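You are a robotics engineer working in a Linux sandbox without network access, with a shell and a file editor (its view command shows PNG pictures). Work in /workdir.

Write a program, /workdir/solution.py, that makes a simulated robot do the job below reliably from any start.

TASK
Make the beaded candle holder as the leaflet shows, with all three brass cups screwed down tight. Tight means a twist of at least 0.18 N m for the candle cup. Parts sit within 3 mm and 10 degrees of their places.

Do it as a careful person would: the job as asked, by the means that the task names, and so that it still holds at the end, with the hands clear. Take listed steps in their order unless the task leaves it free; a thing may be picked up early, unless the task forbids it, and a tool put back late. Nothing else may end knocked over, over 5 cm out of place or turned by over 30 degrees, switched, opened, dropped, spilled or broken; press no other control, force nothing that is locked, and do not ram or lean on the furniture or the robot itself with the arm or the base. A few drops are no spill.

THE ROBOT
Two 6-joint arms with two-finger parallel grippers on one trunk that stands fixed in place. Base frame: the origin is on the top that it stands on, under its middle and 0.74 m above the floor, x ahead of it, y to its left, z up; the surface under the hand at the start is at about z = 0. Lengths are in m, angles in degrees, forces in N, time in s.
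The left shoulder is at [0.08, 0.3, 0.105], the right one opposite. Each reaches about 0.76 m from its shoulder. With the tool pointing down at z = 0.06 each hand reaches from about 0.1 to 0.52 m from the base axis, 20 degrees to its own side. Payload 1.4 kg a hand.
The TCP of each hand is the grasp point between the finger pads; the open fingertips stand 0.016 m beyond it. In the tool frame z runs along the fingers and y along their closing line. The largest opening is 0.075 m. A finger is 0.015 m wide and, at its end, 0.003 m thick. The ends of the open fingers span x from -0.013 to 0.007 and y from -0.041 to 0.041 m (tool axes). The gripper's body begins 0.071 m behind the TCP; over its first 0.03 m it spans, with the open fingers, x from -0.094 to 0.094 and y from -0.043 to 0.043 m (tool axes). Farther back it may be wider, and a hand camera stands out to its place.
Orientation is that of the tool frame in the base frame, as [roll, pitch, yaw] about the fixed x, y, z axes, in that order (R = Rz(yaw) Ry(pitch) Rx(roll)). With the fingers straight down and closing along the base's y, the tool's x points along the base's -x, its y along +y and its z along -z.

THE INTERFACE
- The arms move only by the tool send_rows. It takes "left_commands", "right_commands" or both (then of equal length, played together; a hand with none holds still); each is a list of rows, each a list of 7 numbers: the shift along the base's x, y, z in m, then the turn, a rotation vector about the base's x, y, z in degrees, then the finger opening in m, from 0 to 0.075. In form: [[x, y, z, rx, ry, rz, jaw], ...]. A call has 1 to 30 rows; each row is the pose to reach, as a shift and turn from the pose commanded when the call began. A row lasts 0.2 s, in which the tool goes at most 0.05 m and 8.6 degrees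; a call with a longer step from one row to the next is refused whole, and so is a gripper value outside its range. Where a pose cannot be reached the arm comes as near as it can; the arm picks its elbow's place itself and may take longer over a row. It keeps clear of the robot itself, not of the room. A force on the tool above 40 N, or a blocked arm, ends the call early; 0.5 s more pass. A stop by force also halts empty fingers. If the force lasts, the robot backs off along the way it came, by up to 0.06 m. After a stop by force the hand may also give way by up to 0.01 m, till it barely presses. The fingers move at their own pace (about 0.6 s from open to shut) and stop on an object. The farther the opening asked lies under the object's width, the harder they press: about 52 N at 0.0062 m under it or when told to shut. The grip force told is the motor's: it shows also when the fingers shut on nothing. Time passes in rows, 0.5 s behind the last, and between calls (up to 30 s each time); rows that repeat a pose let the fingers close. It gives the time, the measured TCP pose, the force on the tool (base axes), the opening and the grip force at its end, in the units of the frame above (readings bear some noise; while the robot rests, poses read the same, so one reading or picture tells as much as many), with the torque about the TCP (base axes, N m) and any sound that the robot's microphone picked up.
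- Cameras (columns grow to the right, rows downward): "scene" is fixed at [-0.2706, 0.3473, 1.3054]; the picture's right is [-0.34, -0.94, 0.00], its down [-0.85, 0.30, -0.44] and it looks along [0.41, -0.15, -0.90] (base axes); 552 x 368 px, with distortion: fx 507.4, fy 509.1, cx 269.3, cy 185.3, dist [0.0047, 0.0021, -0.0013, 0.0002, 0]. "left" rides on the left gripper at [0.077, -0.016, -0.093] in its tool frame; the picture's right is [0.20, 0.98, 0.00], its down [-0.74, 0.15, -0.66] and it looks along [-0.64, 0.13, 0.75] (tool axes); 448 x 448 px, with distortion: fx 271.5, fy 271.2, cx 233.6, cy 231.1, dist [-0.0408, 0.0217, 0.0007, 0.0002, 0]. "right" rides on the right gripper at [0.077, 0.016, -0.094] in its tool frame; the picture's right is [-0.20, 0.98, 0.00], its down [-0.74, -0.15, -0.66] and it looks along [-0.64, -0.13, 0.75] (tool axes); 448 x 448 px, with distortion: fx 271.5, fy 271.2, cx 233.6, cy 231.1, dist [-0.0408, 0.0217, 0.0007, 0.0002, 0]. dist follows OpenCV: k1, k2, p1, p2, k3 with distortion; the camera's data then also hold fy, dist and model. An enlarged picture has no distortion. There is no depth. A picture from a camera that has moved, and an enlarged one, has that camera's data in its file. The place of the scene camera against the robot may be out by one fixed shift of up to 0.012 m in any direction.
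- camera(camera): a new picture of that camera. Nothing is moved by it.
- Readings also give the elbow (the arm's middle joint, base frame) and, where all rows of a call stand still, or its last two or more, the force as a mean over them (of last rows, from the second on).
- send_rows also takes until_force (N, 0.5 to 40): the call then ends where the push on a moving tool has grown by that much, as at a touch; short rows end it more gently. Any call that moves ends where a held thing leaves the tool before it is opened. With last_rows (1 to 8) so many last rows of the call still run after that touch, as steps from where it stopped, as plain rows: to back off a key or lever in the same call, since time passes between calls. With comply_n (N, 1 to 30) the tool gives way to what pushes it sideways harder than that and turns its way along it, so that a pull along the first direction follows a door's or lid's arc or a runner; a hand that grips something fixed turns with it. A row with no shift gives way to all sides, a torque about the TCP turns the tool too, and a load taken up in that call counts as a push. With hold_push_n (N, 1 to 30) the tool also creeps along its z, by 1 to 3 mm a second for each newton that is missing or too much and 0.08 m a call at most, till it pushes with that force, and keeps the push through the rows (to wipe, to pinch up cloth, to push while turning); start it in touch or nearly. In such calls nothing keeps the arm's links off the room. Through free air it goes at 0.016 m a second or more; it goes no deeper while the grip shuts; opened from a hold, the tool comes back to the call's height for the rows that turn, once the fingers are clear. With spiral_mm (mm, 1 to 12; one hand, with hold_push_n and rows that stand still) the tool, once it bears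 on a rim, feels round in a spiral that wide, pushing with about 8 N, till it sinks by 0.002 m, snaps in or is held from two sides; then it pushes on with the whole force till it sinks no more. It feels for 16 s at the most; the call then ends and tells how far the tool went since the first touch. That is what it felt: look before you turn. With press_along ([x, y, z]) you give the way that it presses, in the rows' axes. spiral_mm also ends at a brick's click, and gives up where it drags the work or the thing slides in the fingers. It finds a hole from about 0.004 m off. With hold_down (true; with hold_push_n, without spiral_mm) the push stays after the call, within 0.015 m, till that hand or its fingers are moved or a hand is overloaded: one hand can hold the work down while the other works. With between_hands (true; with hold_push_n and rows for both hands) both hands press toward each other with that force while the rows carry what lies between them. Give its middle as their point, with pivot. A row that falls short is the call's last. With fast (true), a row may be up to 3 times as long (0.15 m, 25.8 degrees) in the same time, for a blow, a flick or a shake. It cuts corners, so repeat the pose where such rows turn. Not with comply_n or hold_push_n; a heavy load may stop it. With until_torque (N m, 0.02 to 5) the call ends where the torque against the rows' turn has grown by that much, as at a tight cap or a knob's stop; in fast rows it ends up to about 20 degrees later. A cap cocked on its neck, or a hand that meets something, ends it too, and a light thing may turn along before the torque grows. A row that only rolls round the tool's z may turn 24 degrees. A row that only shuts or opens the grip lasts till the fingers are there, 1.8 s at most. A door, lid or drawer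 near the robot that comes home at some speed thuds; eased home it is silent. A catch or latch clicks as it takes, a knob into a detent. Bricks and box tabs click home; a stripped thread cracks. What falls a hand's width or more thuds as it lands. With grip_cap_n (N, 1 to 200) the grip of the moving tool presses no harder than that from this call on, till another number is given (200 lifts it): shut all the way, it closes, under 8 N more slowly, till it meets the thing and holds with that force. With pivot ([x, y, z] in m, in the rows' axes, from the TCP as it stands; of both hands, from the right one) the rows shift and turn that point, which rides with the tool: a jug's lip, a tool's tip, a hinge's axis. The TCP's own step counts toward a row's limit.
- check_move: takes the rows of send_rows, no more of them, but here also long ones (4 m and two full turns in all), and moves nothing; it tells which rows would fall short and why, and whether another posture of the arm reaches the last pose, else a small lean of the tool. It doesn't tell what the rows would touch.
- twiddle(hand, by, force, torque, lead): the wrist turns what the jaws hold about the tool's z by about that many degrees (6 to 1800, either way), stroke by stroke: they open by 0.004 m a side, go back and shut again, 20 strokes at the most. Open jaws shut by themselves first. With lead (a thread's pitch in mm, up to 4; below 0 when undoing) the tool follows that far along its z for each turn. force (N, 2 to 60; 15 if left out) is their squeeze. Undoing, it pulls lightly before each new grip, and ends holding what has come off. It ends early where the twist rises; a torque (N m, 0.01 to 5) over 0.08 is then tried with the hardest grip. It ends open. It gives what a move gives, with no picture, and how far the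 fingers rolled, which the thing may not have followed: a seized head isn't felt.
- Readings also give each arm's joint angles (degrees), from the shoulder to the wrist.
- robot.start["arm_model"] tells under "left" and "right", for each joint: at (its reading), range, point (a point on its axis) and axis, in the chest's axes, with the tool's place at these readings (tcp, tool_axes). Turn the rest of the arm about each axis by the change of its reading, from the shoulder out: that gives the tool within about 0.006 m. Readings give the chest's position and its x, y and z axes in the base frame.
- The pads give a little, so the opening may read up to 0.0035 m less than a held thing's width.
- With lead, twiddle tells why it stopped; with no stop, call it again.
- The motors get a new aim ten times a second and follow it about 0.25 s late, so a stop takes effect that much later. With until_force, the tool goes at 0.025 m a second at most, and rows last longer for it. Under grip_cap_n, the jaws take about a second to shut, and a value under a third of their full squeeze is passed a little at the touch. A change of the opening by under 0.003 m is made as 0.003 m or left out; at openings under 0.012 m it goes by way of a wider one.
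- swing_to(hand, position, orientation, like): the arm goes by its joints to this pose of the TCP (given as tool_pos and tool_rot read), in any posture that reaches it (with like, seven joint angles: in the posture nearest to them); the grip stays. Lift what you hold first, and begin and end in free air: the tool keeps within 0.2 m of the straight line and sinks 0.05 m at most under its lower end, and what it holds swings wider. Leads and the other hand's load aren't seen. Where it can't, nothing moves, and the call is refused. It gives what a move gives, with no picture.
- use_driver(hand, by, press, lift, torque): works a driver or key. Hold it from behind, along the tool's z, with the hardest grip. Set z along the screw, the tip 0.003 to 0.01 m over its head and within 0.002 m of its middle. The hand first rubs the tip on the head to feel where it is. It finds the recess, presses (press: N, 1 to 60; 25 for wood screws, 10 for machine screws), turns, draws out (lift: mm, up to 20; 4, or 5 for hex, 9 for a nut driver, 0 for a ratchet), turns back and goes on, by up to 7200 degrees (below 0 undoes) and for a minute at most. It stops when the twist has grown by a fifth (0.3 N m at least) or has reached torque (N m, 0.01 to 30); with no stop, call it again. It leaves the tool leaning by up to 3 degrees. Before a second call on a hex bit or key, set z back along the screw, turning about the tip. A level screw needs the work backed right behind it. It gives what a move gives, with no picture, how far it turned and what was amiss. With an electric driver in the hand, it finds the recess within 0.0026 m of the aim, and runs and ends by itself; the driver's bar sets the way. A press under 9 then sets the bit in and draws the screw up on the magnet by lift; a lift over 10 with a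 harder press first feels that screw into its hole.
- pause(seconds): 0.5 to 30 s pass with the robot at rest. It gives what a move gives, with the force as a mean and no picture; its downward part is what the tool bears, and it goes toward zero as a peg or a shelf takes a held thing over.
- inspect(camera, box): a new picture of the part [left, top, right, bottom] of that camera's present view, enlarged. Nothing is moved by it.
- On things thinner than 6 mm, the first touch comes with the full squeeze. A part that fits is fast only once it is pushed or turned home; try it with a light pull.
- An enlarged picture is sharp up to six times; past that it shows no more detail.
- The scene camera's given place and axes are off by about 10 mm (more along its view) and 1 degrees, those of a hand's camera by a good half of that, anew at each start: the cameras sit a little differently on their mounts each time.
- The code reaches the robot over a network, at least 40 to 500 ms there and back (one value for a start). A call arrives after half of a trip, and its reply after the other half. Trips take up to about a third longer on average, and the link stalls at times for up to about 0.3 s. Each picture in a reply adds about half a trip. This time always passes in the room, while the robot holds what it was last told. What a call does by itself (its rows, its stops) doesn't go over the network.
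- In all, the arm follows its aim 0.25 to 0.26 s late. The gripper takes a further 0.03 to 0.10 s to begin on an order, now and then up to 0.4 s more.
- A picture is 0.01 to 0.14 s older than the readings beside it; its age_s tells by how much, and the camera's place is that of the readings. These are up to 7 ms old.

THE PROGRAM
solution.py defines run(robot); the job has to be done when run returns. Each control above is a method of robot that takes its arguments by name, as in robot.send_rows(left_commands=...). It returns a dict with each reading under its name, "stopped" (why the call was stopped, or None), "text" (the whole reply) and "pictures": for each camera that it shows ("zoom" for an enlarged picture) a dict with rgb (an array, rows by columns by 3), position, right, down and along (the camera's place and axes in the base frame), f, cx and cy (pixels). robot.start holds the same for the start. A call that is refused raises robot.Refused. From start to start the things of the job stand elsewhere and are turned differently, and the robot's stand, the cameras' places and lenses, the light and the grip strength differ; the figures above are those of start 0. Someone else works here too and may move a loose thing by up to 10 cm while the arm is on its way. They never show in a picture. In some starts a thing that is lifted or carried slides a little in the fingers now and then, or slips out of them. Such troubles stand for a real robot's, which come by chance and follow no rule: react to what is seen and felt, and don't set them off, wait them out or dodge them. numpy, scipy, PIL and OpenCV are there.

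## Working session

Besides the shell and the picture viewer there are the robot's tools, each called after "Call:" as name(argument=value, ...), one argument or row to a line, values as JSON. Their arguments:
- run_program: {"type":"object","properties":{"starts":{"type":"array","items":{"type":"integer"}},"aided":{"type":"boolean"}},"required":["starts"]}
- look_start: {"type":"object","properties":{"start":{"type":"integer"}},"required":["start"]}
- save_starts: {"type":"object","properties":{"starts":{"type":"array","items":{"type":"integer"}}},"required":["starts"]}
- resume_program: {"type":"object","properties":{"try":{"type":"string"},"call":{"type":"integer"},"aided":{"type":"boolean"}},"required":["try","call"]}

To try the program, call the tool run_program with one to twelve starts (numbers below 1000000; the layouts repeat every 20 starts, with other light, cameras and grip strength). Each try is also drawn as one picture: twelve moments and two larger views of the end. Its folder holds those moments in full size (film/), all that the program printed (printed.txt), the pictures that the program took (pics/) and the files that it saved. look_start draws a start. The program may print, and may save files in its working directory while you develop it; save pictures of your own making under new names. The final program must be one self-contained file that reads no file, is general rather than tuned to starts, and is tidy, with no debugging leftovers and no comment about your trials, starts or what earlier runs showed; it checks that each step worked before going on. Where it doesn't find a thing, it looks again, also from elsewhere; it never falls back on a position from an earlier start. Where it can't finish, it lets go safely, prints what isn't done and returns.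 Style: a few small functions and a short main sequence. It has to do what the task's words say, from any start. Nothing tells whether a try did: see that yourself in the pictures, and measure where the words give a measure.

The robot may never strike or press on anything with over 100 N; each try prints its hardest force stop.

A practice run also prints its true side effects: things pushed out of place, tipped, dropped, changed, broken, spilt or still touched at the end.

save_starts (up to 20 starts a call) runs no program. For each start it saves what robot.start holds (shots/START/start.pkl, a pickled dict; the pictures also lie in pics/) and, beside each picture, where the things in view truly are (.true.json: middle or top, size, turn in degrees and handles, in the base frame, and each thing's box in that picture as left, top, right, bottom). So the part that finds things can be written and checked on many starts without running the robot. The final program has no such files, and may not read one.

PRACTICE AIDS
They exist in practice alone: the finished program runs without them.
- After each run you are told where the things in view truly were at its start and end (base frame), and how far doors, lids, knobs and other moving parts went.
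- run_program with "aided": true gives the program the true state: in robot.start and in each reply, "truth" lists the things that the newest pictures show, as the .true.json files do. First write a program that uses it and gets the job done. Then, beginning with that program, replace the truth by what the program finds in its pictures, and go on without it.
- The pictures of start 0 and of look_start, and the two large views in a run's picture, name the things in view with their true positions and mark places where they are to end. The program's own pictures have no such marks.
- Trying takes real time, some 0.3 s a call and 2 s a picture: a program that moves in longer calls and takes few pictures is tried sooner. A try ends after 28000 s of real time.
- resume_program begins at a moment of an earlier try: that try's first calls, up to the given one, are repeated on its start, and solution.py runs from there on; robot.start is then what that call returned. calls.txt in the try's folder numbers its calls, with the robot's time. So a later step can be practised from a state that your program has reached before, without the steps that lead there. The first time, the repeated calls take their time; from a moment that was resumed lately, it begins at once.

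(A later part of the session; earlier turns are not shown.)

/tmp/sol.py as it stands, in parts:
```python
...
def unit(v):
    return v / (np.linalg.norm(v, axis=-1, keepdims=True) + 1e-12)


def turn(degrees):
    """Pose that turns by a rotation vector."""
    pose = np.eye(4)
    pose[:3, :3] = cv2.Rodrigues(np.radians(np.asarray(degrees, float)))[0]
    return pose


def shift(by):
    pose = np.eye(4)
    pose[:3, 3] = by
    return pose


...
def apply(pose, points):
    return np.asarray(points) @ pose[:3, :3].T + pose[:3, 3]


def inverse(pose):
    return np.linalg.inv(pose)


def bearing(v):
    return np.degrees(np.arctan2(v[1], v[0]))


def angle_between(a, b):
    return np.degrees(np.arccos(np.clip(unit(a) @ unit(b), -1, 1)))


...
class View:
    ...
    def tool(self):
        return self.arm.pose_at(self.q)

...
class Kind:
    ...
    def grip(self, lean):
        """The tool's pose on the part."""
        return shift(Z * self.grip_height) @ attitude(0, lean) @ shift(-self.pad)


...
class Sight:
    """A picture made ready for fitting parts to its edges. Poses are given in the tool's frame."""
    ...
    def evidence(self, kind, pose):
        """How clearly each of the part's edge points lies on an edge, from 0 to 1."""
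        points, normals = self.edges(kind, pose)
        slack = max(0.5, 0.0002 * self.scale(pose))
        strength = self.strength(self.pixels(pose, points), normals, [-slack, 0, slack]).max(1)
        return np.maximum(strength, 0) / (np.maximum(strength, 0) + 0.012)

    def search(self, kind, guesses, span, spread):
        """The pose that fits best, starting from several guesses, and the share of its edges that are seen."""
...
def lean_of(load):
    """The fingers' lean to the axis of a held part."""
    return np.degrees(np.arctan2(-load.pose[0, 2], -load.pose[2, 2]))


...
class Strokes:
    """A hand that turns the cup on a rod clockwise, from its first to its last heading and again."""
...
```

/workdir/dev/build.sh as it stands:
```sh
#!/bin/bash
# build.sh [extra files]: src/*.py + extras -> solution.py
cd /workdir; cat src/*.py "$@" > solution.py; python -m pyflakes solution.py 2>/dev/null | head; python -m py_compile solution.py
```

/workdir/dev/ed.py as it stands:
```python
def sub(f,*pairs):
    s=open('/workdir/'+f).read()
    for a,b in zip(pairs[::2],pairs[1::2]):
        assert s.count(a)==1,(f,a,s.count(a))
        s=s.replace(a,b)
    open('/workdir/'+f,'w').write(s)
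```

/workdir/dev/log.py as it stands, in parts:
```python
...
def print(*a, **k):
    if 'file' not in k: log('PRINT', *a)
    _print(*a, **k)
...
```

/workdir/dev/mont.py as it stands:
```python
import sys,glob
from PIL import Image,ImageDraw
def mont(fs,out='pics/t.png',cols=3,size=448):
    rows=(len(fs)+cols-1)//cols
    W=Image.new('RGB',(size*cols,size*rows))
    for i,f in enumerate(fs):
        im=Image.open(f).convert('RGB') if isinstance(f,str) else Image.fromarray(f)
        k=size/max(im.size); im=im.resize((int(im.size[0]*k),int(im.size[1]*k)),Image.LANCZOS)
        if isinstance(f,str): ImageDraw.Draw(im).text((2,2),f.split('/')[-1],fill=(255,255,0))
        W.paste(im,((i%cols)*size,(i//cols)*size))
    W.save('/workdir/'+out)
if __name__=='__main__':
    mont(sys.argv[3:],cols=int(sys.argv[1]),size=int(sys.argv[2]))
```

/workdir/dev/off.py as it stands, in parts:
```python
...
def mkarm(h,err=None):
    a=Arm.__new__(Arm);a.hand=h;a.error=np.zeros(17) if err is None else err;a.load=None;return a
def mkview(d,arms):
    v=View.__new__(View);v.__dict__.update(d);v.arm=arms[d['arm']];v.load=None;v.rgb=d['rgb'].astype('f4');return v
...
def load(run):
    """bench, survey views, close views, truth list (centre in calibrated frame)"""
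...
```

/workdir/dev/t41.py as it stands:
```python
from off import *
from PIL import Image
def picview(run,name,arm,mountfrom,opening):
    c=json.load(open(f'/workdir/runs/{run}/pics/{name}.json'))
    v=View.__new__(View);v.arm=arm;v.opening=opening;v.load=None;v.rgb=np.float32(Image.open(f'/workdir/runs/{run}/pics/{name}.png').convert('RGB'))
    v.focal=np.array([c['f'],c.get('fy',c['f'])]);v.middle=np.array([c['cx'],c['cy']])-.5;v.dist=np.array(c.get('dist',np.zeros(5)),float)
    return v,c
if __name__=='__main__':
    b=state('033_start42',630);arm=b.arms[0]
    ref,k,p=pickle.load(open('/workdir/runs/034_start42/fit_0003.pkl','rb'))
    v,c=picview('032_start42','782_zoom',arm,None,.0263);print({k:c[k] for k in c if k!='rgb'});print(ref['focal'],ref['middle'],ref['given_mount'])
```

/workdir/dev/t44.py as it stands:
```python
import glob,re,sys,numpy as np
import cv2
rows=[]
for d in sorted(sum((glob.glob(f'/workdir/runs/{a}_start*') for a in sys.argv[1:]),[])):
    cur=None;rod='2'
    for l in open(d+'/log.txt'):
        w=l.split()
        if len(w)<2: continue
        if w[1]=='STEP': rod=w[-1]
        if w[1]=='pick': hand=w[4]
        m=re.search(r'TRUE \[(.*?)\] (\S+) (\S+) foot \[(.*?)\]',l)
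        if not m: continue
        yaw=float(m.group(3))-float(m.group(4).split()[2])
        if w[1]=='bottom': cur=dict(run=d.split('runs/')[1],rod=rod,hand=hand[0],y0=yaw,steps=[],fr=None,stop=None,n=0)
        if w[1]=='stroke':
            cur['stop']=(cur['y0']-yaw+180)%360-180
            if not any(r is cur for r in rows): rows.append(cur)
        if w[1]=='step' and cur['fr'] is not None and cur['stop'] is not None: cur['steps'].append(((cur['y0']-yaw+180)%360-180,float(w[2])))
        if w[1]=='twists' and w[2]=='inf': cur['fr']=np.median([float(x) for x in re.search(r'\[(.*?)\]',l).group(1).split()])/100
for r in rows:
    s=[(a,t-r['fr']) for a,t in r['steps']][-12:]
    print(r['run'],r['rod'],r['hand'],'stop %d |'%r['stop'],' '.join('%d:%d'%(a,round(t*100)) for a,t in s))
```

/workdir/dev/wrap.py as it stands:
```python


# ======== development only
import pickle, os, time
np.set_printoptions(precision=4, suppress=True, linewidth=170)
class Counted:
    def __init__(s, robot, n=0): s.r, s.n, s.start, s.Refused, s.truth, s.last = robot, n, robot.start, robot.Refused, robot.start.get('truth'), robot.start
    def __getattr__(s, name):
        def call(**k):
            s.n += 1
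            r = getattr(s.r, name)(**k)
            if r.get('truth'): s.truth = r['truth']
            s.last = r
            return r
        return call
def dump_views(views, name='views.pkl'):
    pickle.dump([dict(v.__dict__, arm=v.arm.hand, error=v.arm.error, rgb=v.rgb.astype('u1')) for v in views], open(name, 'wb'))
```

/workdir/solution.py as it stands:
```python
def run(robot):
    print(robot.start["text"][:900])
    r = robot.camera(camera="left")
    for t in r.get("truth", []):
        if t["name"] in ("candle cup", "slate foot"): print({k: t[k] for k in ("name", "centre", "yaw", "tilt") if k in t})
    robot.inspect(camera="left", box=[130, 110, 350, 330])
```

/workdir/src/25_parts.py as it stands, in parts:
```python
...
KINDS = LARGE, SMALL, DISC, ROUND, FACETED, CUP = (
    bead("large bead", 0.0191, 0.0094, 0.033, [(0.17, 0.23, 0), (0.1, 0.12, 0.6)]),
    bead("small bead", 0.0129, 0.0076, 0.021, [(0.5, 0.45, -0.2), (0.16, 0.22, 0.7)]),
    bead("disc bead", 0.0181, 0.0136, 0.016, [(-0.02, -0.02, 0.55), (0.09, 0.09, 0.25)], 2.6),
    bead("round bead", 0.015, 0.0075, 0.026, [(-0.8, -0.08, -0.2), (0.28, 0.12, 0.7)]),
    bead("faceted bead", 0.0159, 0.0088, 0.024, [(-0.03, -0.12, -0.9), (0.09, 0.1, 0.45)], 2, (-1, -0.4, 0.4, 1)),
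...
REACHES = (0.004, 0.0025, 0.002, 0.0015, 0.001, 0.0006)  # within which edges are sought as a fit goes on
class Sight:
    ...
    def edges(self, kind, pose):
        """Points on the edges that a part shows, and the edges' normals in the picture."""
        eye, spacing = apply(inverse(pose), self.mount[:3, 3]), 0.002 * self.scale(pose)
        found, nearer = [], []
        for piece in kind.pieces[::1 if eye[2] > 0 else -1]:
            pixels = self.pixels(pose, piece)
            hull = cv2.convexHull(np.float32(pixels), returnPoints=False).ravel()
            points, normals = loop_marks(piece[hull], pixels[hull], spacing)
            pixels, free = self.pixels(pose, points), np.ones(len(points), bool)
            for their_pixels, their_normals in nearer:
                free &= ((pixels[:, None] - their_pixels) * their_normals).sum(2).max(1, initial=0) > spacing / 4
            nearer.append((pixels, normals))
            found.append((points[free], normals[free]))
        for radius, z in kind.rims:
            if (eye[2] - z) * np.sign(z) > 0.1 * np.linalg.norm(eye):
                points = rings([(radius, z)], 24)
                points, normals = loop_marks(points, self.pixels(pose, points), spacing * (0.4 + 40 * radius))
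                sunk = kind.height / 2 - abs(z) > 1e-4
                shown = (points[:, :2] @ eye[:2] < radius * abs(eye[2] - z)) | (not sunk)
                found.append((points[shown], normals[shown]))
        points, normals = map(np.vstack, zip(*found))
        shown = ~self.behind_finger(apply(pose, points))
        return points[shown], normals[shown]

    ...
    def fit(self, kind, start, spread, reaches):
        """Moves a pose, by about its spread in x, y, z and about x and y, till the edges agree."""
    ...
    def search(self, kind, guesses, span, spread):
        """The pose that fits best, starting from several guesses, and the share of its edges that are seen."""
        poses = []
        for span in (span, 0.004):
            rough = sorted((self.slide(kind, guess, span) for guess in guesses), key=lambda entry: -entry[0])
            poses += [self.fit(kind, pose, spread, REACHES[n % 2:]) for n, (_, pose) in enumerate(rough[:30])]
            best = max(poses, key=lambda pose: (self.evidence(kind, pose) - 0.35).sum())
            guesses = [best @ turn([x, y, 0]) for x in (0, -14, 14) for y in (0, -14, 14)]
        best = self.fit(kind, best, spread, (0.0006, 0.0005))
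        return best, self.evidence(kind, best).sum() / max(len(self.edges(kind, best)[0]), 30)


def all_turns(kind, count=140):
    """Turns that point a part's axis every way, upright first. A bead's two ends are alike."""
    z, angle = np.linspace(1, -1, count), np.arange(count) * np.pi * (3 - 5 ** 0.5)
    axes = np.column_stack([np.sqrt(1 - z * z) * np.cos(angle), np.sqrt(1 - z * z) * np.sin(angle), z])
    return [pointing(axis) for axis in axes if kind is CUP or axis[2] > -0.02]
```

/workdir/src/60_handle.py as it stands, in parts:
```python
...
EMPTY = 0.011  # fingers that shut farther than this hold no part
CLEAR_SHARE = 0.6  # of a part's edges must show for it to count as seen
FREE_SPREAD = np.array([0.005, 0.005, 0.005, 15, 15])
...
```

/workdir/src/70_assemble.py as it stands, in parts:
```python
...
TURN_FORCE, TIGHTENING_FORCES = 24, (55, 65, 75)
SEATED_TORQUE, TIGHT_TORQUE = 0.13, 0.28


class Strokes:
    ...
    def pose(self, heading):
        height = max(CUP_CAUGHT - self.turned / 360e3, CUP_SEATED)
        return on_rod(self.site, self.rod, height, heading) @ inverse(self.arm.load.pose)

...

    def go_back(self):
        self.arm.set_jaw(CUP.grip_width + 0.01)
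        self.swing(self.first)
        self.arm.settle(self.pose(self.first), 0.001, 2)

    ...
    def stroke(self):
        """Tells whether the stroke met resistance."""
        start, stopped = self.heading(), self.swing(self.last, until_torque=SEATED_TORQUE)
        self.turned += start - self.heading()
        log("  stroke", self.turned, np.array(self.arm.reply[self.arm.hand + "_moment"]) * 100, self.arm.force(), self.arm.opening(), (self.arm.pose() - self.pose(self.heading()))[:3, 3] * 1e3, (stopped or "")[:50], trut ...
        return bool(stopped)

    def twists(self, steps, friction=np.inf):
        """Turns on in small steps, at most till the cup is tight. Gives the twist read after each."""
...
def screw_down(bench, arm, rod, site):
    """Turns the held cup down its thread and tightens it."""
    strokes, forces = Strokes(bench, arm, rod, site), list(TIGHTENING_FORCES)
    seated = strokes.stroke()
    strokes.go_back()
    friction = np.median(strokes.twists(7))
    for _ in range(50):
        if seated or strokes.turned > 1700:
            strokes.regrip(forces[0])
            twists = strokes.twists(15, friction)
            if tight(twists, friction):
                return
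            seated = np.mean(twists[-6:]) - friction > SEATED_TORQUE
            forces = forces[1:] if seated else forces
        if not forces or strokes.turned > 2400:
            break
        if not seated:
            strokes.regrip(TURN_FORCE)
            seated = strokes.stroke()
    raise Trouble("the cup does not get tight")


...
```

```bash
cd /workdir/dev; cat > t45.py <<'EOF'
exec(open('t44.py').read().split('for r in rows:\n    s=')[0])
for rod in '012':
    R=[r for r in rows if r['rod']==rod and abs(r['stop'])<10]
    for r in R:
        s=[(r['stop'],0)]+r['steps'];r['mv']=np.array([(a,t-r['fr']) for (a0,_),(a,t) in zip(s,s[1:]) if a-a0>=2 and a<40])
    A=np.vstack([r['mv'] for r in R]);b,a=np.polyfit(A[:,0],A[:,1],1);res=A[:,1]-a-b*A[:,0]
    print('rod',rod,'a %.3f b %.4f sd %.3f'%(a,b,res.std()))
    for r in R:
        m=r['mv'];e=m[:,1]-a-b*m[:,0];end=r['steps'][-1][0]
        print('  ',r['run'],r['hand'],'n',len(m),'end %d law %.2f resid %.3f +-%.3f'%(end,a+b*end,e.mean(),res.std()/len(m)**.5))
EOF
python t45.py 030 033
```

```text
rod 0 a 0.141 b 0.0124 sd 0.057
   030_start10 l n 7 end 16 law 0.34 resid 0.027 +-0.022
   030_start11 l n 5 end 12 law 0.29 resid 0.025 +-0.026
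   030_start12 l n 6 end 22 law 0.41 resid -0.075 +-0.023
   030_start15 l n 6 end 19 law 0.38 resid -0.049 +-0.023
   030_start16 l n 4 end 14 law 0.31 resid -0.007 +-0.029
   030_start17 l n 5 end 14 law 0.31 resid 0.014 +-0.026
   030_start18 l n 6 end 18 law 0.36 resid -0.023 +-0.023
   030_start19 l n 8 end 20 law 0.39 resid 0.007 +-0.020
   030_start20 l n 5 end 12 law 0.29 resid 0.059 +-0.026
   030_start26 l n 5 end 13 law 0.30 resid -0.012 +-0.026
   030_start8 l n 7 end 16 law 0.34 resid 0.034 +-0.022
   033_start42 l n 5 end 15 law 0.33 resid -0.019 +-0.026
   033_start51 l n 6 end 13 law 0.30 resid 0.016 +-0.023
rod 1 a 0.092 b 0.0106 sd 0.065
   030_start10 l n 6 end 19 law 0.29 resid 0.022 +-0.026
   030_start11 l n 6 end 22 law 0.33 resid 0.025 +-0.026
   030_start12 l n 7 end 20 law 0.30 resid 0.025 +-0.024
   030_start15 r n 7 end 21 law 0.31 resid -0.015 +-0.024
   030_start16 l n 7 end 26 law 0.37 resid -0.051 +-0.024
   030_start17 l n 6 end 19 law 0.29 resid 0.048 +-0.026
   030_start18 l n 6 end 24 law 0.35 resid -0.007 +-0.026
   030_start19 l n 8 end 25 law 0.36 resid -0.040 +-0.023
   030_start20 l n 8 end 21 law 0.31 resid 0.027 +-0.023
   030_start21 l n 6 end 21 law 0.31 resid 0.007 +-0.026
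   030_start26 l n 5 end 15 law 0.25 resid 0.025 +-0.029
   030_start8 l n 8 end 31 law 0.42 resid -0.059 +-0.023
   033_start42 l n 7 end 18 law 0.28 resid 0.027 +-0.024
rod 2 a 0.094 b 0.0070 sd 0.098
   030_start10 l n 6 end 14 law 0.19 resid 0.090 +-0.040
   030_start11 l n 14 end 14 law 0.19 resid -0.117 +-0.026
   030_start12 l n 8 end 25 law 0.27 resid 0.014 +-0.035
   030_start15 l n 8 end 26 law 0.28 resid 0.019 +-0.035
   030_start16 l n 10 end 29 law 0.30 resid 0.024 +-0.031
   030_start17 l n 9 end 23 law 0.25 resid 0.043 +-0.033
   030_start18 l n 8 end 28 law 0.29 resid 0.024 +-0.035
   030_start19 l n 9 end 26 law 0.28 resid 0.031 +-0.033
   030_start20 r n 9 end 24 law 0.26 resid -0.005 +-0.033
   030_start21 r n 8 end 24 law 0.26 resid 0.049 +-0.035
   030_start26 l n 9 end 26 law 0.28 resid 0.031 +-0.033
   030_start8 l n 10 end 31 law 0.31 resid 0.008 +-0.031
   033_start42 l n 11 end 35 law 0.34 resid -0.056 +-0.029
   033_start51 l n 11 end 30 law 0.30 resid -0.032 +-0.029
```

```bash
cd /workdir/dev; cat > t46.py <<'EOF'
import glob,re,sys,numpy as np
pre=[];free=[]
for d in sorted(sum((glob.glob(f'/workdir/runs/{a}_start*') for a in sys.argv[1:]),[])):
    for l in open(d+'/log.txt'):
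        w=l.split()
        if len(w)<2: continue
        V=re.findall(r'\[(.*?)\]',l)
        if w[1]=='bottom': fr=None
        if w[1]=='stroke':
            turned=float(w[2])
            if fr is not None and turned<1350 and 'stopped' not in l: free.append(float(V[0].split()[2])-fr)
        if w[1]=='twists':
            t=np.array([float(x) for x in V[0].split()])
            if w[2]=='inf': fr=np.median(t)
            elif turned<1300: pre+=list(t-fr);print(d[-12:],w[0],turned,(t-fr).mean().round(1),(t-fr).max())
            else: print('      final',d[-12:],len(t)) if len(t)>12 else 0
print('pre-seat steps',len(pre),np.mean(pre),np.std(pre),'free strokes',len(free),np.mean(free),np.std(free))
EOF
python t46.py 030 033
```

```text
/030_start11 707 2.81 3.1 9.0
      final /030_start16 14
      final /030_start19 13
pre-seat steps 15 3.066666666666667 3.3559234529741917 free strokes 440 1.4431818181818181 3.4564102323385857
```

```bash
cd /tmp; python - <<'EOF'
import numpy as np
rng=np.random.default_rng(0)
crit={'now':lambda t:len(t)>2 and np.mean(t[-3:])>.28 or t[-1]>.43,
 '3>.30|2>.40':lambda t:len(t)>2 and np.mean(t[-3:])>.30 or len(t)>1 and np.mean(t[-2:])>.40,
 '4>.29|2>.40':lambda t:len(t)>3 and np.mean(t[-4:])>.29 or len(t)>1 and np.mean(t[-2:])>.40,
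 '4>.28':lambda t:len(t)>3 and np.mean(t[-4:])>.28,
 '3>.32':lambda t:len(t)>2 and np.mean(t[-3:])>.32}
for n,c in crit.items():
    for d in (.045,.021):
        out=[]
        for _ in range(4000):
            T=rng.uniform(.05,.15);t=[];b=rng.normal(0,.015)
            while True:
                T+=d*rng.uniform(.7,1.2);t.append(T+b+rng.standard_t(5)*.048)
                if c(t):break
            out.append(T)
        print(n,d,np.percentile(out,[.2,2,50,98,99.8]).round(2))
EOF
```

```text
now 0.045 [0.17 0.25 0.34 0.42 0.46]
now 0.021 [0.15 0.22 0.3  0.37 0.41]
3>.30|2>.40 0.045 [0.25 0.28 0.36 0.44 0.48]
3>.30|2>.40 0.021 [0.2  0.24 0.32 0.39 0.42]
4>.29|2>.40 0.045 [0.27 0.3  0.38 0.45 0.48]
4>.29|2>.40 0.021 [0.21 0.25 0.33 0.39 0.42]
4>.28 0.045 [0.26 0.29 0.37 0.44 0.47]
4>.28 0.021 [0.21 0.25 0.32 0.38 0.41]
3>.32 0.045 [0.26 0.3  0.38 0.46 0.49]
3>.32 0.021 [0.21 0.26 0.34 0.41 0.44]
```

```bash
cd /workdir; python - <<'EOF'
import glob,sys
sys.path.insert(0,'dev')
from mont import mont
def pics(run):
    L=[l.split() for l in open(f'runs/{run}/calls.txt') if l[0].isdigit()]
    fs=sorted([f for f in glob.glob(f'runs/{run}/pics/*.png')],key=lambda f:int(f.split('/')[-1].split('_')[0]))[3:]
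    cs=[int(l[0]) for l in L if l[3]!='send_rows']
    assert len(cs)==len(fs),(len(cs),len(fs))
    return dict(zip(cs,fs))
a=pics('032_start40');b=pics('032_start45')
A=[f for c,f in a.items() if 655<c<680 and 'zoom' in f][-4:];B=[f for c,f in b.items() if 712<c<760 and 'zoom' in f][:8]
print([c for c,f in a.items() if f in A],[c for c,f in b.items() if f in B])
mont(A+B,cols=4,size=380)
EOF
```

```text
[659, 662, 667, 675] [716, 724, 726, 729, 733, 741, 743, 746]
```

View /workdir/pics/t.png

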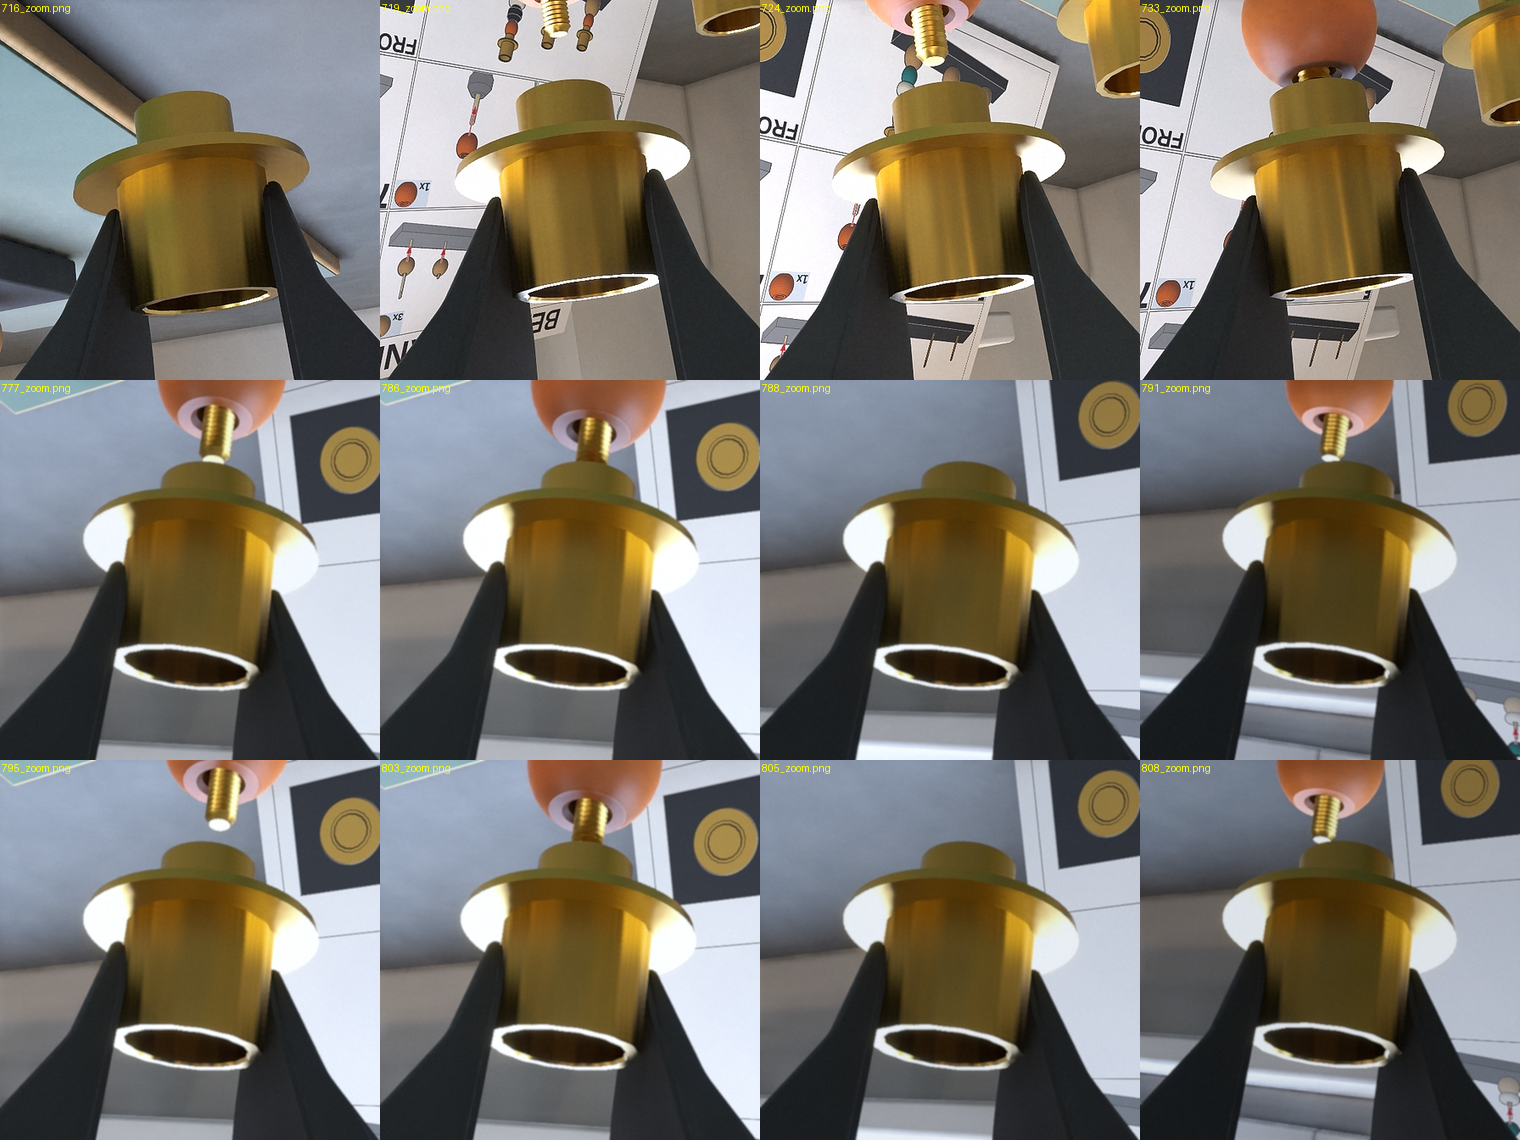

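```bash
cd /workdir/dev; cat > t47.py <<'EOF'
from t41 import *
def desc(p): return 'side %.1f lean %.1f'%(np.degrees(np.arcsin(p[1,2])),np.degrees(np.arctan2(-p[0,2],-p[2,2]))),(p[:3,3]*1e3).round(1)
SP=np.array([.002,.002,.002,10,10])
def G(before): return [before@turn([x,y,0]) for x in (0,-12,12) for y in (0,-12,12,-24,24)]
def norm(p): return p@turn(Z*(bearing(p[1,:3])-90))
def sight(f):
    d,k,p=pickle.load(open(f,'rb'));d=dict(d,rgb=cv2.imdecode(d['rgb'],1));return Sight(mkview(d,{d['arm']:mkarm(d['arm'],d['error'])})),k,p
if __name__=='__main__':
    ref,k,p=pickle.load(open('/workdir/runs/030_start20/fit_0781.pkl','rb'));arm=mkarm('right');Ss=[]
    for n in('724_zoom','733_zoom'):
        v,c=picview('032_start40',n,arm,None,.026);v.given_mount=ref['given_mount'];Ss.append(Sight(v))
    b,s=Ss[0].search(CUP,G(inverse(CUP.grip(40))),.012,SP*2);b=norm(b);print('before',*desc(b),s)
    S11,_,_=sight('/workdir/runs/030_start11/fit_0677.pkl');b11=norm(sight('/workdir/runs/030_start11/fit_0672.pkl')[2])
    rng=np.random.default_rng(0)
    for S,b in((Ss[1],b),(S11,b11)):
      for n in range(6):
        be=b@shift(rng.normal(0,.0002*(n>0),3))@turn(rng.normal(0,.5*(n>0),3))
        q,s=S.search(CUP,G(be),.009,SP);l=S.fit(CUP,be,SP,REACHES[3:]);e=S.evidence(CUP,l)
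        print(*desc(q),round(s,2),round((S.evidence(CUP,q)-.35).sum(),1),len(S.evidence(CUP,q)),'| local',*desc(l),e.mean().round(2),(e-.35).sum().round(1),len(e))
EOF
python t47.py
```

```text
before side 0.0 lean 41.7 [ 2.6 -2.3 17.7] 0.851750397915089
side 0.9 lean 44.8 [ 0.4 -3.9 22.6] 0.74 33.2 85 | local side 0.3 lean 44.0 [ 2.6 -2.5 18.1] 0.78 36.1 84
side 8.3 lean 43.4 [ 2.6 -9.5 16.8] 0.59 32.8 135 | local side 0.3 lean 44.0 [ 2.7 -2.5 18. ] 0.78 36.1 84
side 1.5 lean 32.2 [ 0.  -3.6 16.2] 0.56 28.7 134 | local side 0.2 lean 44.0 [ 2.7 -2.5 18. ] 0.78 35.8 84
side 4.8 lean 41.8 [ 3.  -5.2 15.9] 0.63 39.1 138 | local side 0.2 lean 43.9 [ 2.7 -2.5 18. ] 0.78 35.8 84
side 8.8 lean 43.2 [ 2.1 -9.7 17.5] 0.58 31.0 136 | local side 0.3 lean 44.0 [ 2.6 -2.5 18.1] 0.78 36.2 84
side 5.0 lean 42.4 [ 3.1 -5.  16.1] 0.67 43.5 138 | local side 0.2 lean 44.0 [ 2.6 -2.5 18. ] 0.78 36.1 84
side -5.3 lean 41.7 [ 6.5  0.7 14.8] 0.66 41.4 134 | local side 0.0 lean 41.3 [ 6.7  0.6 13.8] 0.78 32.5 76
side -1.9 lean 37.6 [ 5.5  0.9 13.9] 0.64 37.9 130 | local side -0.0 lean 41.3 [ 6.8  0.6 13.8] 0.78 33.2 78
side 0.3 lean 42.2 [ 6.4  0.8 15.1] 0.77 32.3 77 | local side 0.0 lean 41.2 [ 6.7  0.6 13.9] 0.78 33.2 77
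side 0.2 lean 41.7 [ 6.6  0.7 14.3] 0.76 31.4 76 | local side -0.1 lean 41.0 [ 6.6  0.6 13.9] 0.85 64.2 128
side 0.2 lean 41.7 [ 6.6  0.7 14.3] 0.76 31.3 76 | local side -0.1 lean 41.0 [ 6.7  0.6 13.8] 0.78 32.4 76
side 0.3 lean 42.2 [ 6.4  0.8 15.1] 0.77 32.3 77 | local side 0.0 lean 41.3 [ 6.7  0.6 13.8] 0.77 33.0 78
```

```bash
cd /workdir/dev; python - <<'EOF'
from ed import sub
sub('src/25_parts.py',
'''            if (eye[2] - z) * np.sign(z) > 0.1 * np.linalg.norm(eye):
''','''            if (eye[2] - z) * np.sign(z) > (-0.05 if kind is CUP else 0.1) * np.linalg.norm(eye):
''',
'''        poses = []
        for span in (span, 0.004):
''','''        poses = [self.fit(kind, guesses[0], spread, REACHES[3:])]
        for span in (span, 0.004):
''')
sub('src/70_assemble.py',
'''SEATED_TORQUE, TIGHT_TORQUE = 0.13, 0.28
''','''SEATED_TORQUE = 0.13
TIGHT_TORQUES = {4: 0.29, 2: 0.42}  # as a mean of so many readings, which are noisy
''',
'''    return len(twists) > 2 and np.mean(twists[-3:]) - friction > TIGHT_TORQUE \\
        or len(twists) > 0 and twists[-1] - friction > TIGHT_TORQUE + 0.15
''','''    return any(len(twists) >= count and np.mean(twists[-count:]) - friction > least
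               for count, least in TIGHT_TORQUES.items())
''',
'''    def go_back(self):
''','''    def square_up(self):
        """Makes the next grips square, and so high that the fingertips stay clear of the cup's dish."""
        load = self.arm.load
        load.pose = shift(Y * load.pose[1, 3]) @ inverse(shift(Z * 0.002) @ CUP.grip(lean_of(load)))

    def go_back(self):
''',
'''    seated = strokes.stroke()
    strokes.go_back()
''','''    seated = strokes.stroke()
    strokes.square_up()
    strokes.go_back()
''')
EOF
python t47.py
cat > t48.py <<'EOF'
from t47 import *
rng=np.random.default_rng(1);bad=0;n=0;D=[];t0=time.time()
for d in sorted(glob.glob('/workdir/runs/03[03]_start*'))[int(sys.argv[1])::2]:
    for l in open(d+'/log.txt'):
        w=l.split()
        if len(w)>3 and w[1] in('load','find'):
            f=f'{d}/fit_{int(w[0]):04d}.pkl';k=pickle.load(open(f,'rb'))[1]
            if k!='candle cup': continue
            S,k,p=sight(f);p=norm(p);old=float(w[-2] if w[1]=='load' else w[-1])
            if w[1]=='load': q,s=S.search(CUP,G(p@shift(rng.normal(0,.001,3))@turn(rng.normal(0,2,3))),.009,SP)
            else:
                T=S.view.tool();pt=apply(T,p[:3,3])+rng.normal(0,.003,3);q,s=S.search(CUP,[inverse(T)@shift(pt)@x for x in all_turns(CUP)],.016,FREE_SPREAD)
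            da,dp=angle_between(p[:3,2],q[:3,2]),gap(p,q)*1e3;n+=1
            if old>.6: D.append((da,dp,s-old))
            if (old>.6 or s>.55) and (da>2.5 or dp>2.5 or s<old-.08): print(d[-11:],w[0],w[1],'d %.1f deg %.1f mm share %.2f -> %.2f'%(da,dp,old,s),*desc(p),*desc(q),flush=True)
print(n,np.percentile(D,[5,50,95],axis=0),time.time()-t0)
EOF
(OMP_NUM_THREADS=1 python t48.py 0 > /tmp/a0 & OMP_NUM_THREADS=1 python t48.py 1 > /tmp/a1; wait); cat /tmp/a0 /tmp/a1
```

```text
before side 0.0 lean 41.7 [ 2.6 -2.3 17.7] 0.851750397915089
side 0.3 lean 44.5 [ 3.1 -2.4 17.4] 0.83 67.0 139 | local side 0.4 lean 44.4 [ 3.1 -2.4 17.4] 0.84 67.7 139
side 0.3 lean 44.5 [ 3.1 -2.4 17.4] 0.83 66.9 139 | local side 0.5 lean 44.4 [ 3.1 -2.4 17.4] 0.84 67.4 139
side 0.4 lean 44.5 [ 3.1 -2.4 17.4] 0.83 67.0 139 | local side 0.4 lean 44.4 [ 3.1 -2.4 17.4] 0.83 67.0 139
side 0.3 lean 44.5 [ 3.1 -2.4 17.3] 0.83 66.6 138 | local side 0.3 lean 44.4 [ 3.1 -2.4 17.3] 0.83 66.9 139
side 0.4 lean 44.5 [ 3.1 -2.4 17.4] 0.83 67.0 139 | local side 0.5 lean 44.3 [ 3.1 -2.4 17.4] 0.83 67.2 139
side 0.3 lean 44.5 [ 3.1 -2.4 17.3] 0.83 66.7 138 | local side 0.3 lean 44.4 [ 3.1 -2.4 17.3] 0.83 66.9 139
side -0.0 lean 40.8 [ 6.5  0.7 14. ] 0.85 65.0 129 | local side -0.0 lean 41.1 [ 6.6  0.6 14. ] 0.85 65.6 130
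side 0.0 lean 41.0 [ 6.6  0.7 14. ] 0.85 66.4 132 | local side -0.0 lean 41.2 [ 6.6  0.7 14. ] 0.85 66.3 132
side -0.1 lean 40.7 [ 6.5  0.7 14. ] 0.85 65.5 130 | local side 0.0 lean 40.9 [ 6.6  0.7 14. ] 0.86 66.4 131
side -0.1 lean 40.8 [ 6.5  0.7 14. ] 0.85 64.9 129 | local side -0.1 lean 40.9 [ 6.5  0.7 14. ] 0.85 64.8 129
side -0.1 lean 40.8 [ 6.5  0.7 14. ] 0.85 64.9 129 | local side -0.1 lean 40.8 [ 6.6  0.7 14. ] 0.85 64.9 129
side -0.1 lean 40.8 [ 6.5  0.7 14. ] 0.85 65.6 130 | local side 0.1 lean 41.0 [ 6.6  0.6 14. ] 0.86 66.4 131
030_start10 510 find d 1.4 deg 2.8 mm share 0.89 -> 0.84 side 0.8 lean 25.4 [22.2  3.5 63.3] side 1.6 lean 26.5 [21.6  3.5 66. ]
030_start12 386 find d 3.0 deg 5.4 mm share 0.87 -> 0.75 side -0.5 lean 25.8 [19.5  2.6 64.3] side -0.1 lean 28.8 [18.7  3.4 69.6]
030_start16 579 find d 1.7 deg 3.0 mm share 0.91 -> 0.85 side -0.1 lean 24.5 [19.4 -1.1 63.5] side 0.5 lean 26.1 [19.  -1.  66.5]
150 [[ 0.003   0.0026 -0.0144]
 [ 0.0975  0.0645  0.001 ]
 [ 1.2524  1.0107  0.0163]] 98.83828902244568
030_start11 423 find d 6.0 deg 2.3 mm share 0.74 -> 0.87 side 2.2 lean 30.2 [18.9  4.  65.7] side -0.2 lean 24.7 [19.2  3.6 63.4]
030_start11 677 load d 5.5 deg 0.5 mm share 0.66 -> 0.85 side -5.3 lean 41.7 [ 6.5  0.7 14.8] side 0.1 lean 41.8 [ 6.7  0.7 14.3]
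030_start15 595 find d 24.0 deg 17.7 mm share 0.45 -> 0.64 side 9.5 lean 26.6 [-14.1   5.8  52.7] side 13.9 lean 50.7 [ 1.2  4.8 43.9]
030_start15 598 find d 156.9 deg 9.2 mm share 0.47 -> 0.58 side 9.9 lean 44.0 [ -3.  -12.   56.5] side -7.1 lean -112.8 [ -3.5 -20.9  54.3]
030_start15 601 find d 11.1 deg 21.5 mm share 0.38 -> 0.55 side 19.0 lean 35.7 [-10.4   4.   50. ] side 20.4 lean 47.4 [-0.3 -2.9 32.2]
/030_start8 723 find d 2.2 deg 4.9 mm share 0.86 -> 0.72 side 0.2 lean 25.8 [19.3  0.4 66.5] side 1.2 lean 27.8 [18.2  0.3 71.2]
/030_start8 1007 load d 11.2 deg 3.2 mm share 0.63 -> 0.84 side -0.4 lean 30.6 [ 1.1 -1.2 13.6] side 0.2 lean 41.7 [ 4.1 -1.2 14.5]
/030_start8 1009 load d 4.6 deg 1.3 mm share 0.76 -> 0.84 side 0.4 lean 44.7 [ 4.2 -1.2 14.4] side -0.0 lean 40.1 [ 3.7 -1.  15.6]
033_start51 406 find d 5.1 deg 4.4 mm share 0.72 -> 0.71 side 3.2 lean 29.6 [20.3  1.6 67.4] side -1.6 lean 27.8 [19.5  3.1 71.5]
141 [[ 0.0015  0.0018 -0.0105]
 [ 0.0943  0.0633  0.0011]
 [ 1.2277  0.7481  0.0219]] 93.56334900856018
```

```bash
cd /workdir/dev; grep -n "guesses = \[best" -B6 -A4 ../src/25_parts.py; python - <<'EOF'
from ed import sub
s=open('/workdir/src/25_parts.py').read()
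if 'line_of_sight' not in s:
    sub('src/25_parts.py',
'''            guesses = [best @ turn([x, y, 0]) for x in (0, -14, 14) for y in (0, -14, 14)]
''','''            line_of_sight = unit((best - self.mount)[:3, 3])
            guesses = [best @ turn([x, y, 0]) for x in (0, -14, 14) for y in (0, -14, 14)]
            guesses += [shift(line_of_sight * farther) @ best for farther in (-0.006, -0.003, 0.003, 0.006)]
''')
EOF
cat > t49.py <<'EOF'
"""all logged fits again; looks at rods use the upright guess as find_on_rod does"""
from t47 import *
import re
rng=np.random.default_rng(1);D={};K={k.name:k for k in KINDS};t0=time.time()
for d in sorted(glob.glob('/workdir/runs/03[03]_start*'))[int(sys.argv[1])::2]:
    last=''
    for l in open(d+'/log.txt'):
        w=l.split()
        if len(w)>3 and w[1] in('load','find'):
            S,k,p=sight(f'{d}/fit_{int(w[0]):04d}.pkl');k=K[k];p=norm(p);old=float(w[-2] if w[1]=='load' else w[-1]);T=S.view.tool();what=w[1]
            if w[1]=='load':
                if k is not CUP and rng.random()<.6: last=w[1];continue
                q,s=S.search(k,G(p@shift(rng.normal(0,.001,3))@turn(rng.normal(0,2,3))),.009,SP)
            else:
                pt=apply(T,p[:3,3])-np.array([float(x) for x in re.search(r'\[(.*?)\]',l).group(1).split()])/1e3
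                what='rod' if last=='site' else 'find'
                q,s=S.search(k,[inverse(T)@shift(pt)@x for x in ([np.eye(4)] if what=='rod' else all_turns(k))],.008 if what=='rod' else .016,FREE_SPREAD)
            da,dp=angle_between(p[:3,2],q[:3,2]),gap(p,q)*1e3
            if k is not CUP: da=min(da,180-da)
            D.setdefault((what,old>.6),[]).append((da,dp,s-old,s))
            if (old>.6 or s>.5) and (da>4 or dp>2.5 or s<old-.08): print(d[-11:],w[0],what,k.name,'d %.1f deg %.1f mm share %.2f -> %.2f'%(da,dp,old,s),flush=True)
        if len(w)>1: last=w[1]
for k,v in D.items(): v=np.array(v);print(k,len(v),'share change',np.percentile(v[:,2],[0,50,100]).round(2),'share',v[:,3].min().round(2),v[:,3].max().round(2))
print(time.time()-t0)
EOF
(OMP_NUM_THREADS=1 python t49.py 0 > /tmp/a0 2>&1 & OMP_NUM_THREADS=1 python t49.py 1 > /tmp/a1 2>&1; wait); cat /tmp/a0 /tmp/a1
```

```text
185-        """The pose that fits best, starting from several guesses, and the share of its edges that are seen."""
186-        poses = [self.fit(kind, guesses[0], spread, REACHES[3:])]
187-        for span in (span, 0.004):
188-            rough = sorted((self.slide(kind, guess, span) for guess in guesses), key=lambda entry: -entry[0])
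189-            poses += [self.fit(kind, pose, spread, REACHES[n % 2:]) for n, (_, pose) in enumerate(rough[:30])]
190-            best = max(poses, key=lambda pose: (self.evidence(kind, pose) - 0.35).sum())
191:            guesses = [best @ turn([x, y, 0]) for x in (0, -14, 14) for y in (0, -14, 14)]
192-        best = self.fit(kind, best, spread, (0.0006, 0.0005))
193-        return best, self.evidence(kind, best).sum() / max(len(self.edges(kind, best)[0]), 30)
194-
195-
030_start10 685 rod candle cup d 13.7 deg 14.2 mm share 0.45 -> 0.55
030_start10 688 rod candle cup d 12.0 deg 18.2 mm share 0.37 -> 0.50
030_start12 386 find candle cup d 1.5 deg 2.4 mm share 0.87 -> 0.79
030_start16 202 load large bead d 6.5 deg 0.2 mm share 0.87 -> 0.84
030_start20 257 load small bead d 5.2 deg 0.4 mm share 0.86 -> 0.86
033_start42 136 find large bead d 4.2 deg 10.6 mm share 0.65 -> 0.87
033_start42 350 find faceted bead d 5.1 deg 1.2 mm share 0.82 -> 0.82
('find', True) 109 share change [-0.08 -0.    0.22] share 0.73 0.93
('load', True) 215 share change [-0.03  0.    0.03] share 0.78 0.93
('rod', True) 91 share change [-0.01  0.    0.02] share 0.74 0.88
('rod', False) 12 share change [-0.03  0.    0.13] share 0.17 0.55
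('find', False) 3 share change [-0.08 -0.01 -0.01] share 0.34 0.43
204.0457284450531
030_start11 677 load candle cup d 5.5 deg 0.3 mm share 0.66 -> 0.85
030_start15 595 rod candle cup d 24.0 deg 8.1 mm share 0.45 -> 0.59
030_start15 598 rod candle cup d 11.3 deg 2.2 mm share 0.47 -> 0.60
030_start19 414 rod small bead d 0.6 deg 15.3 mm share 0.41 -> 0.51
/030_start8 1007 load candle cup d 11.7 deg 3.2 mm share 0.63 -> 0.84
/030_start8 1009 load candle cup d 4.5 deg 1.3 mm share 0.76 -> 0.84
('find', True) 120 share change [-0.    0.    0.03] share 0.74 0.93
('load', True) 189 share change [-0.03  0.    0.21] share 0.8 0.93
('rod', True) 91 share change [-0.01  0.    0.01] share 0.74 0.89
('rod', False) 27 share change [-0.07  0.    0.14] share 0.17 0.6
('find', False) 3 share change [-0.    0.01  0.01] share 0.15 0.46
203.74609684944153
```

```bash
cd /workdir/dev; python - <<'EOF'
from ed import sub
s=open('/workdir/src/60_handle.py').read()
if 'CLEAR_SHARE = 0.6 ' in s: sub('src/60_handle.py','CLEAR_SHARE = 0.6 ','CLEAR_SHARE = 0.66 ')
EOF
grep -n "CLEAR_SHARE =" ../src/*.py; grep -n "square_up\|TIGHT_TORQUE" ../src/*.py
cd /workdir; echo "tilt of parts seen on rods:"; grep -h -B1 SEEN runs/03[03]_start*/log.txt | grep find | awk '{print $(NF-1), $3}' | sort -rn | head -5
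dev/build.sh dev/wrap.py dev/log.py; tail -3 solution.py
```

```text
../src/60_handle.py:7:CLEAR_SHARE = 0.66  # of a part's edges must show for it to count as seen
../src/70_assemble.py:114:TIGHT_TORQUES = {4: 0.29, 2: 0.42}  # as a mean of so many readings, which are noisy
../src/70_assemble.py:138:    def square_up(self):
../src/70_assemble.py:175:               for count, least in TIGHT_TORQUES.items())
../src/70_assemble.py:182:    strokes.square_up()
tilt of parts seen on rods:
3.10 candle
2.85 candle
2.77 candle
2.45 candle
2.39 candle
        globals().update(add_part=add, Bench=lambda r: b, survey=lambda b: None)
    _run(_R)
    log('END', _R.last.get('time_s'))
```

```bash
cd /workdir; ls; ls dev; wc -l solution.py; tail -30 solution.py
```

```text
__pycache__
dev
pics
runs
shots
solution.py
src
start0
build.sh
e1.py
e2.py
e3.py
e4.py
e5.py
e6.py
e7.py
e8.py
e9.py
ed.py
ends.py
fast.py
final_v1.py
kin.py
lib.py
log.py
mont.py
off.py
r42.py
resume.txt
strip.py
sum.py
t1.py
t10.py
t11.py
t12.py
t13.py
t14.py
t15.py
t16.py
t17.py
t18.py
t19.py
t2.py
t20.py
t21.py
t22.py
t23.py
t24.py
t25.py
t26.py
t27.py
t28.py
t29.py
t3.py
t30.py
t31.py
t32.py
t33.py
t34.py
t35.py
t36.py
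t37.py
t4.py
t40.py
t41.py
t42.py
t43.py
t44.py
t45.py
t46.py
t47.py
t48.py
t49.py
t5.py
t6.py
t7.py
t8.py
t9.py
wrap.py
x.py
1804 solution.py
    d = dict(bench.__dict__, arms=[{k: v for k, v in a.__dict__.items() if k not in ('robot', 'reply', 'wide_view')} for a in bench.arms])
    d['wide'] = [dict(a.wide_view.__dict__, arm=None, rgb=np.zeros((448, 1))) for a in bench.arms]
    d['loose'] = [dict(p.__dict__, kind=p.kind.name) for p in bench.loose]
    d['lookouts'] = None
    d['stacks'] = [[k.name for k in s] for s in bench.stacks]
    pickle.dump((d, extra), open(f'state_{_R.n}.pkl', 'wb'))
def load_state(run, n):
    d, extra = pickle.load(open(f'/workdir/runs/{run}/state_{n}.pkl', 'rb'))
    bench = Bench.__new__(Bench); K = {k.name: k for k in KINDS}
    bench.__dict__.update(d); bench.arms = []
    for e, w in zip(d['arms'], d['wide']):
        a = Arm.__new__(Arm); a.__dict__.update(e, robot=_R, reply=_R.r.pause(seconds=.5))
        a.wide_view = View.__new__(View); a.wide_view.__dict__.update(w, arm=a); bench.arms.append(a)
    _R.n += 2; bench.lookouts = itertools.cycle((0.8, 0.9, 1))
    bench.stacks = [[K[k] for k in s] for s in d['stacks']]
    bench.loose = [Part(K[p['kind']], p['pose']) for p in d['loose']]
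    return bench
_run = run
def run(robot):
    global _R, Bench, survey, ORDER
    _R = Counted(robot)
    if robot.start['time_s'] > 1:
        name, n = open('/workdir/dev/resume.txt').read().split()
        _R.n = int(n); b = load_state(name, int(n)); _add = add_part; done = [sum(map(len, b.stacks))]
        def add(bench, kind, rod, again):
            if done[0] > 0: done[0] -= 1
            else: _add(bench, kind, rod, again)
        globals().update(add_part=add, Bench=lambda r: b, survey=lambda b: None)
    _run(_R)
    log('END', _R.last.get('time_s'))
```

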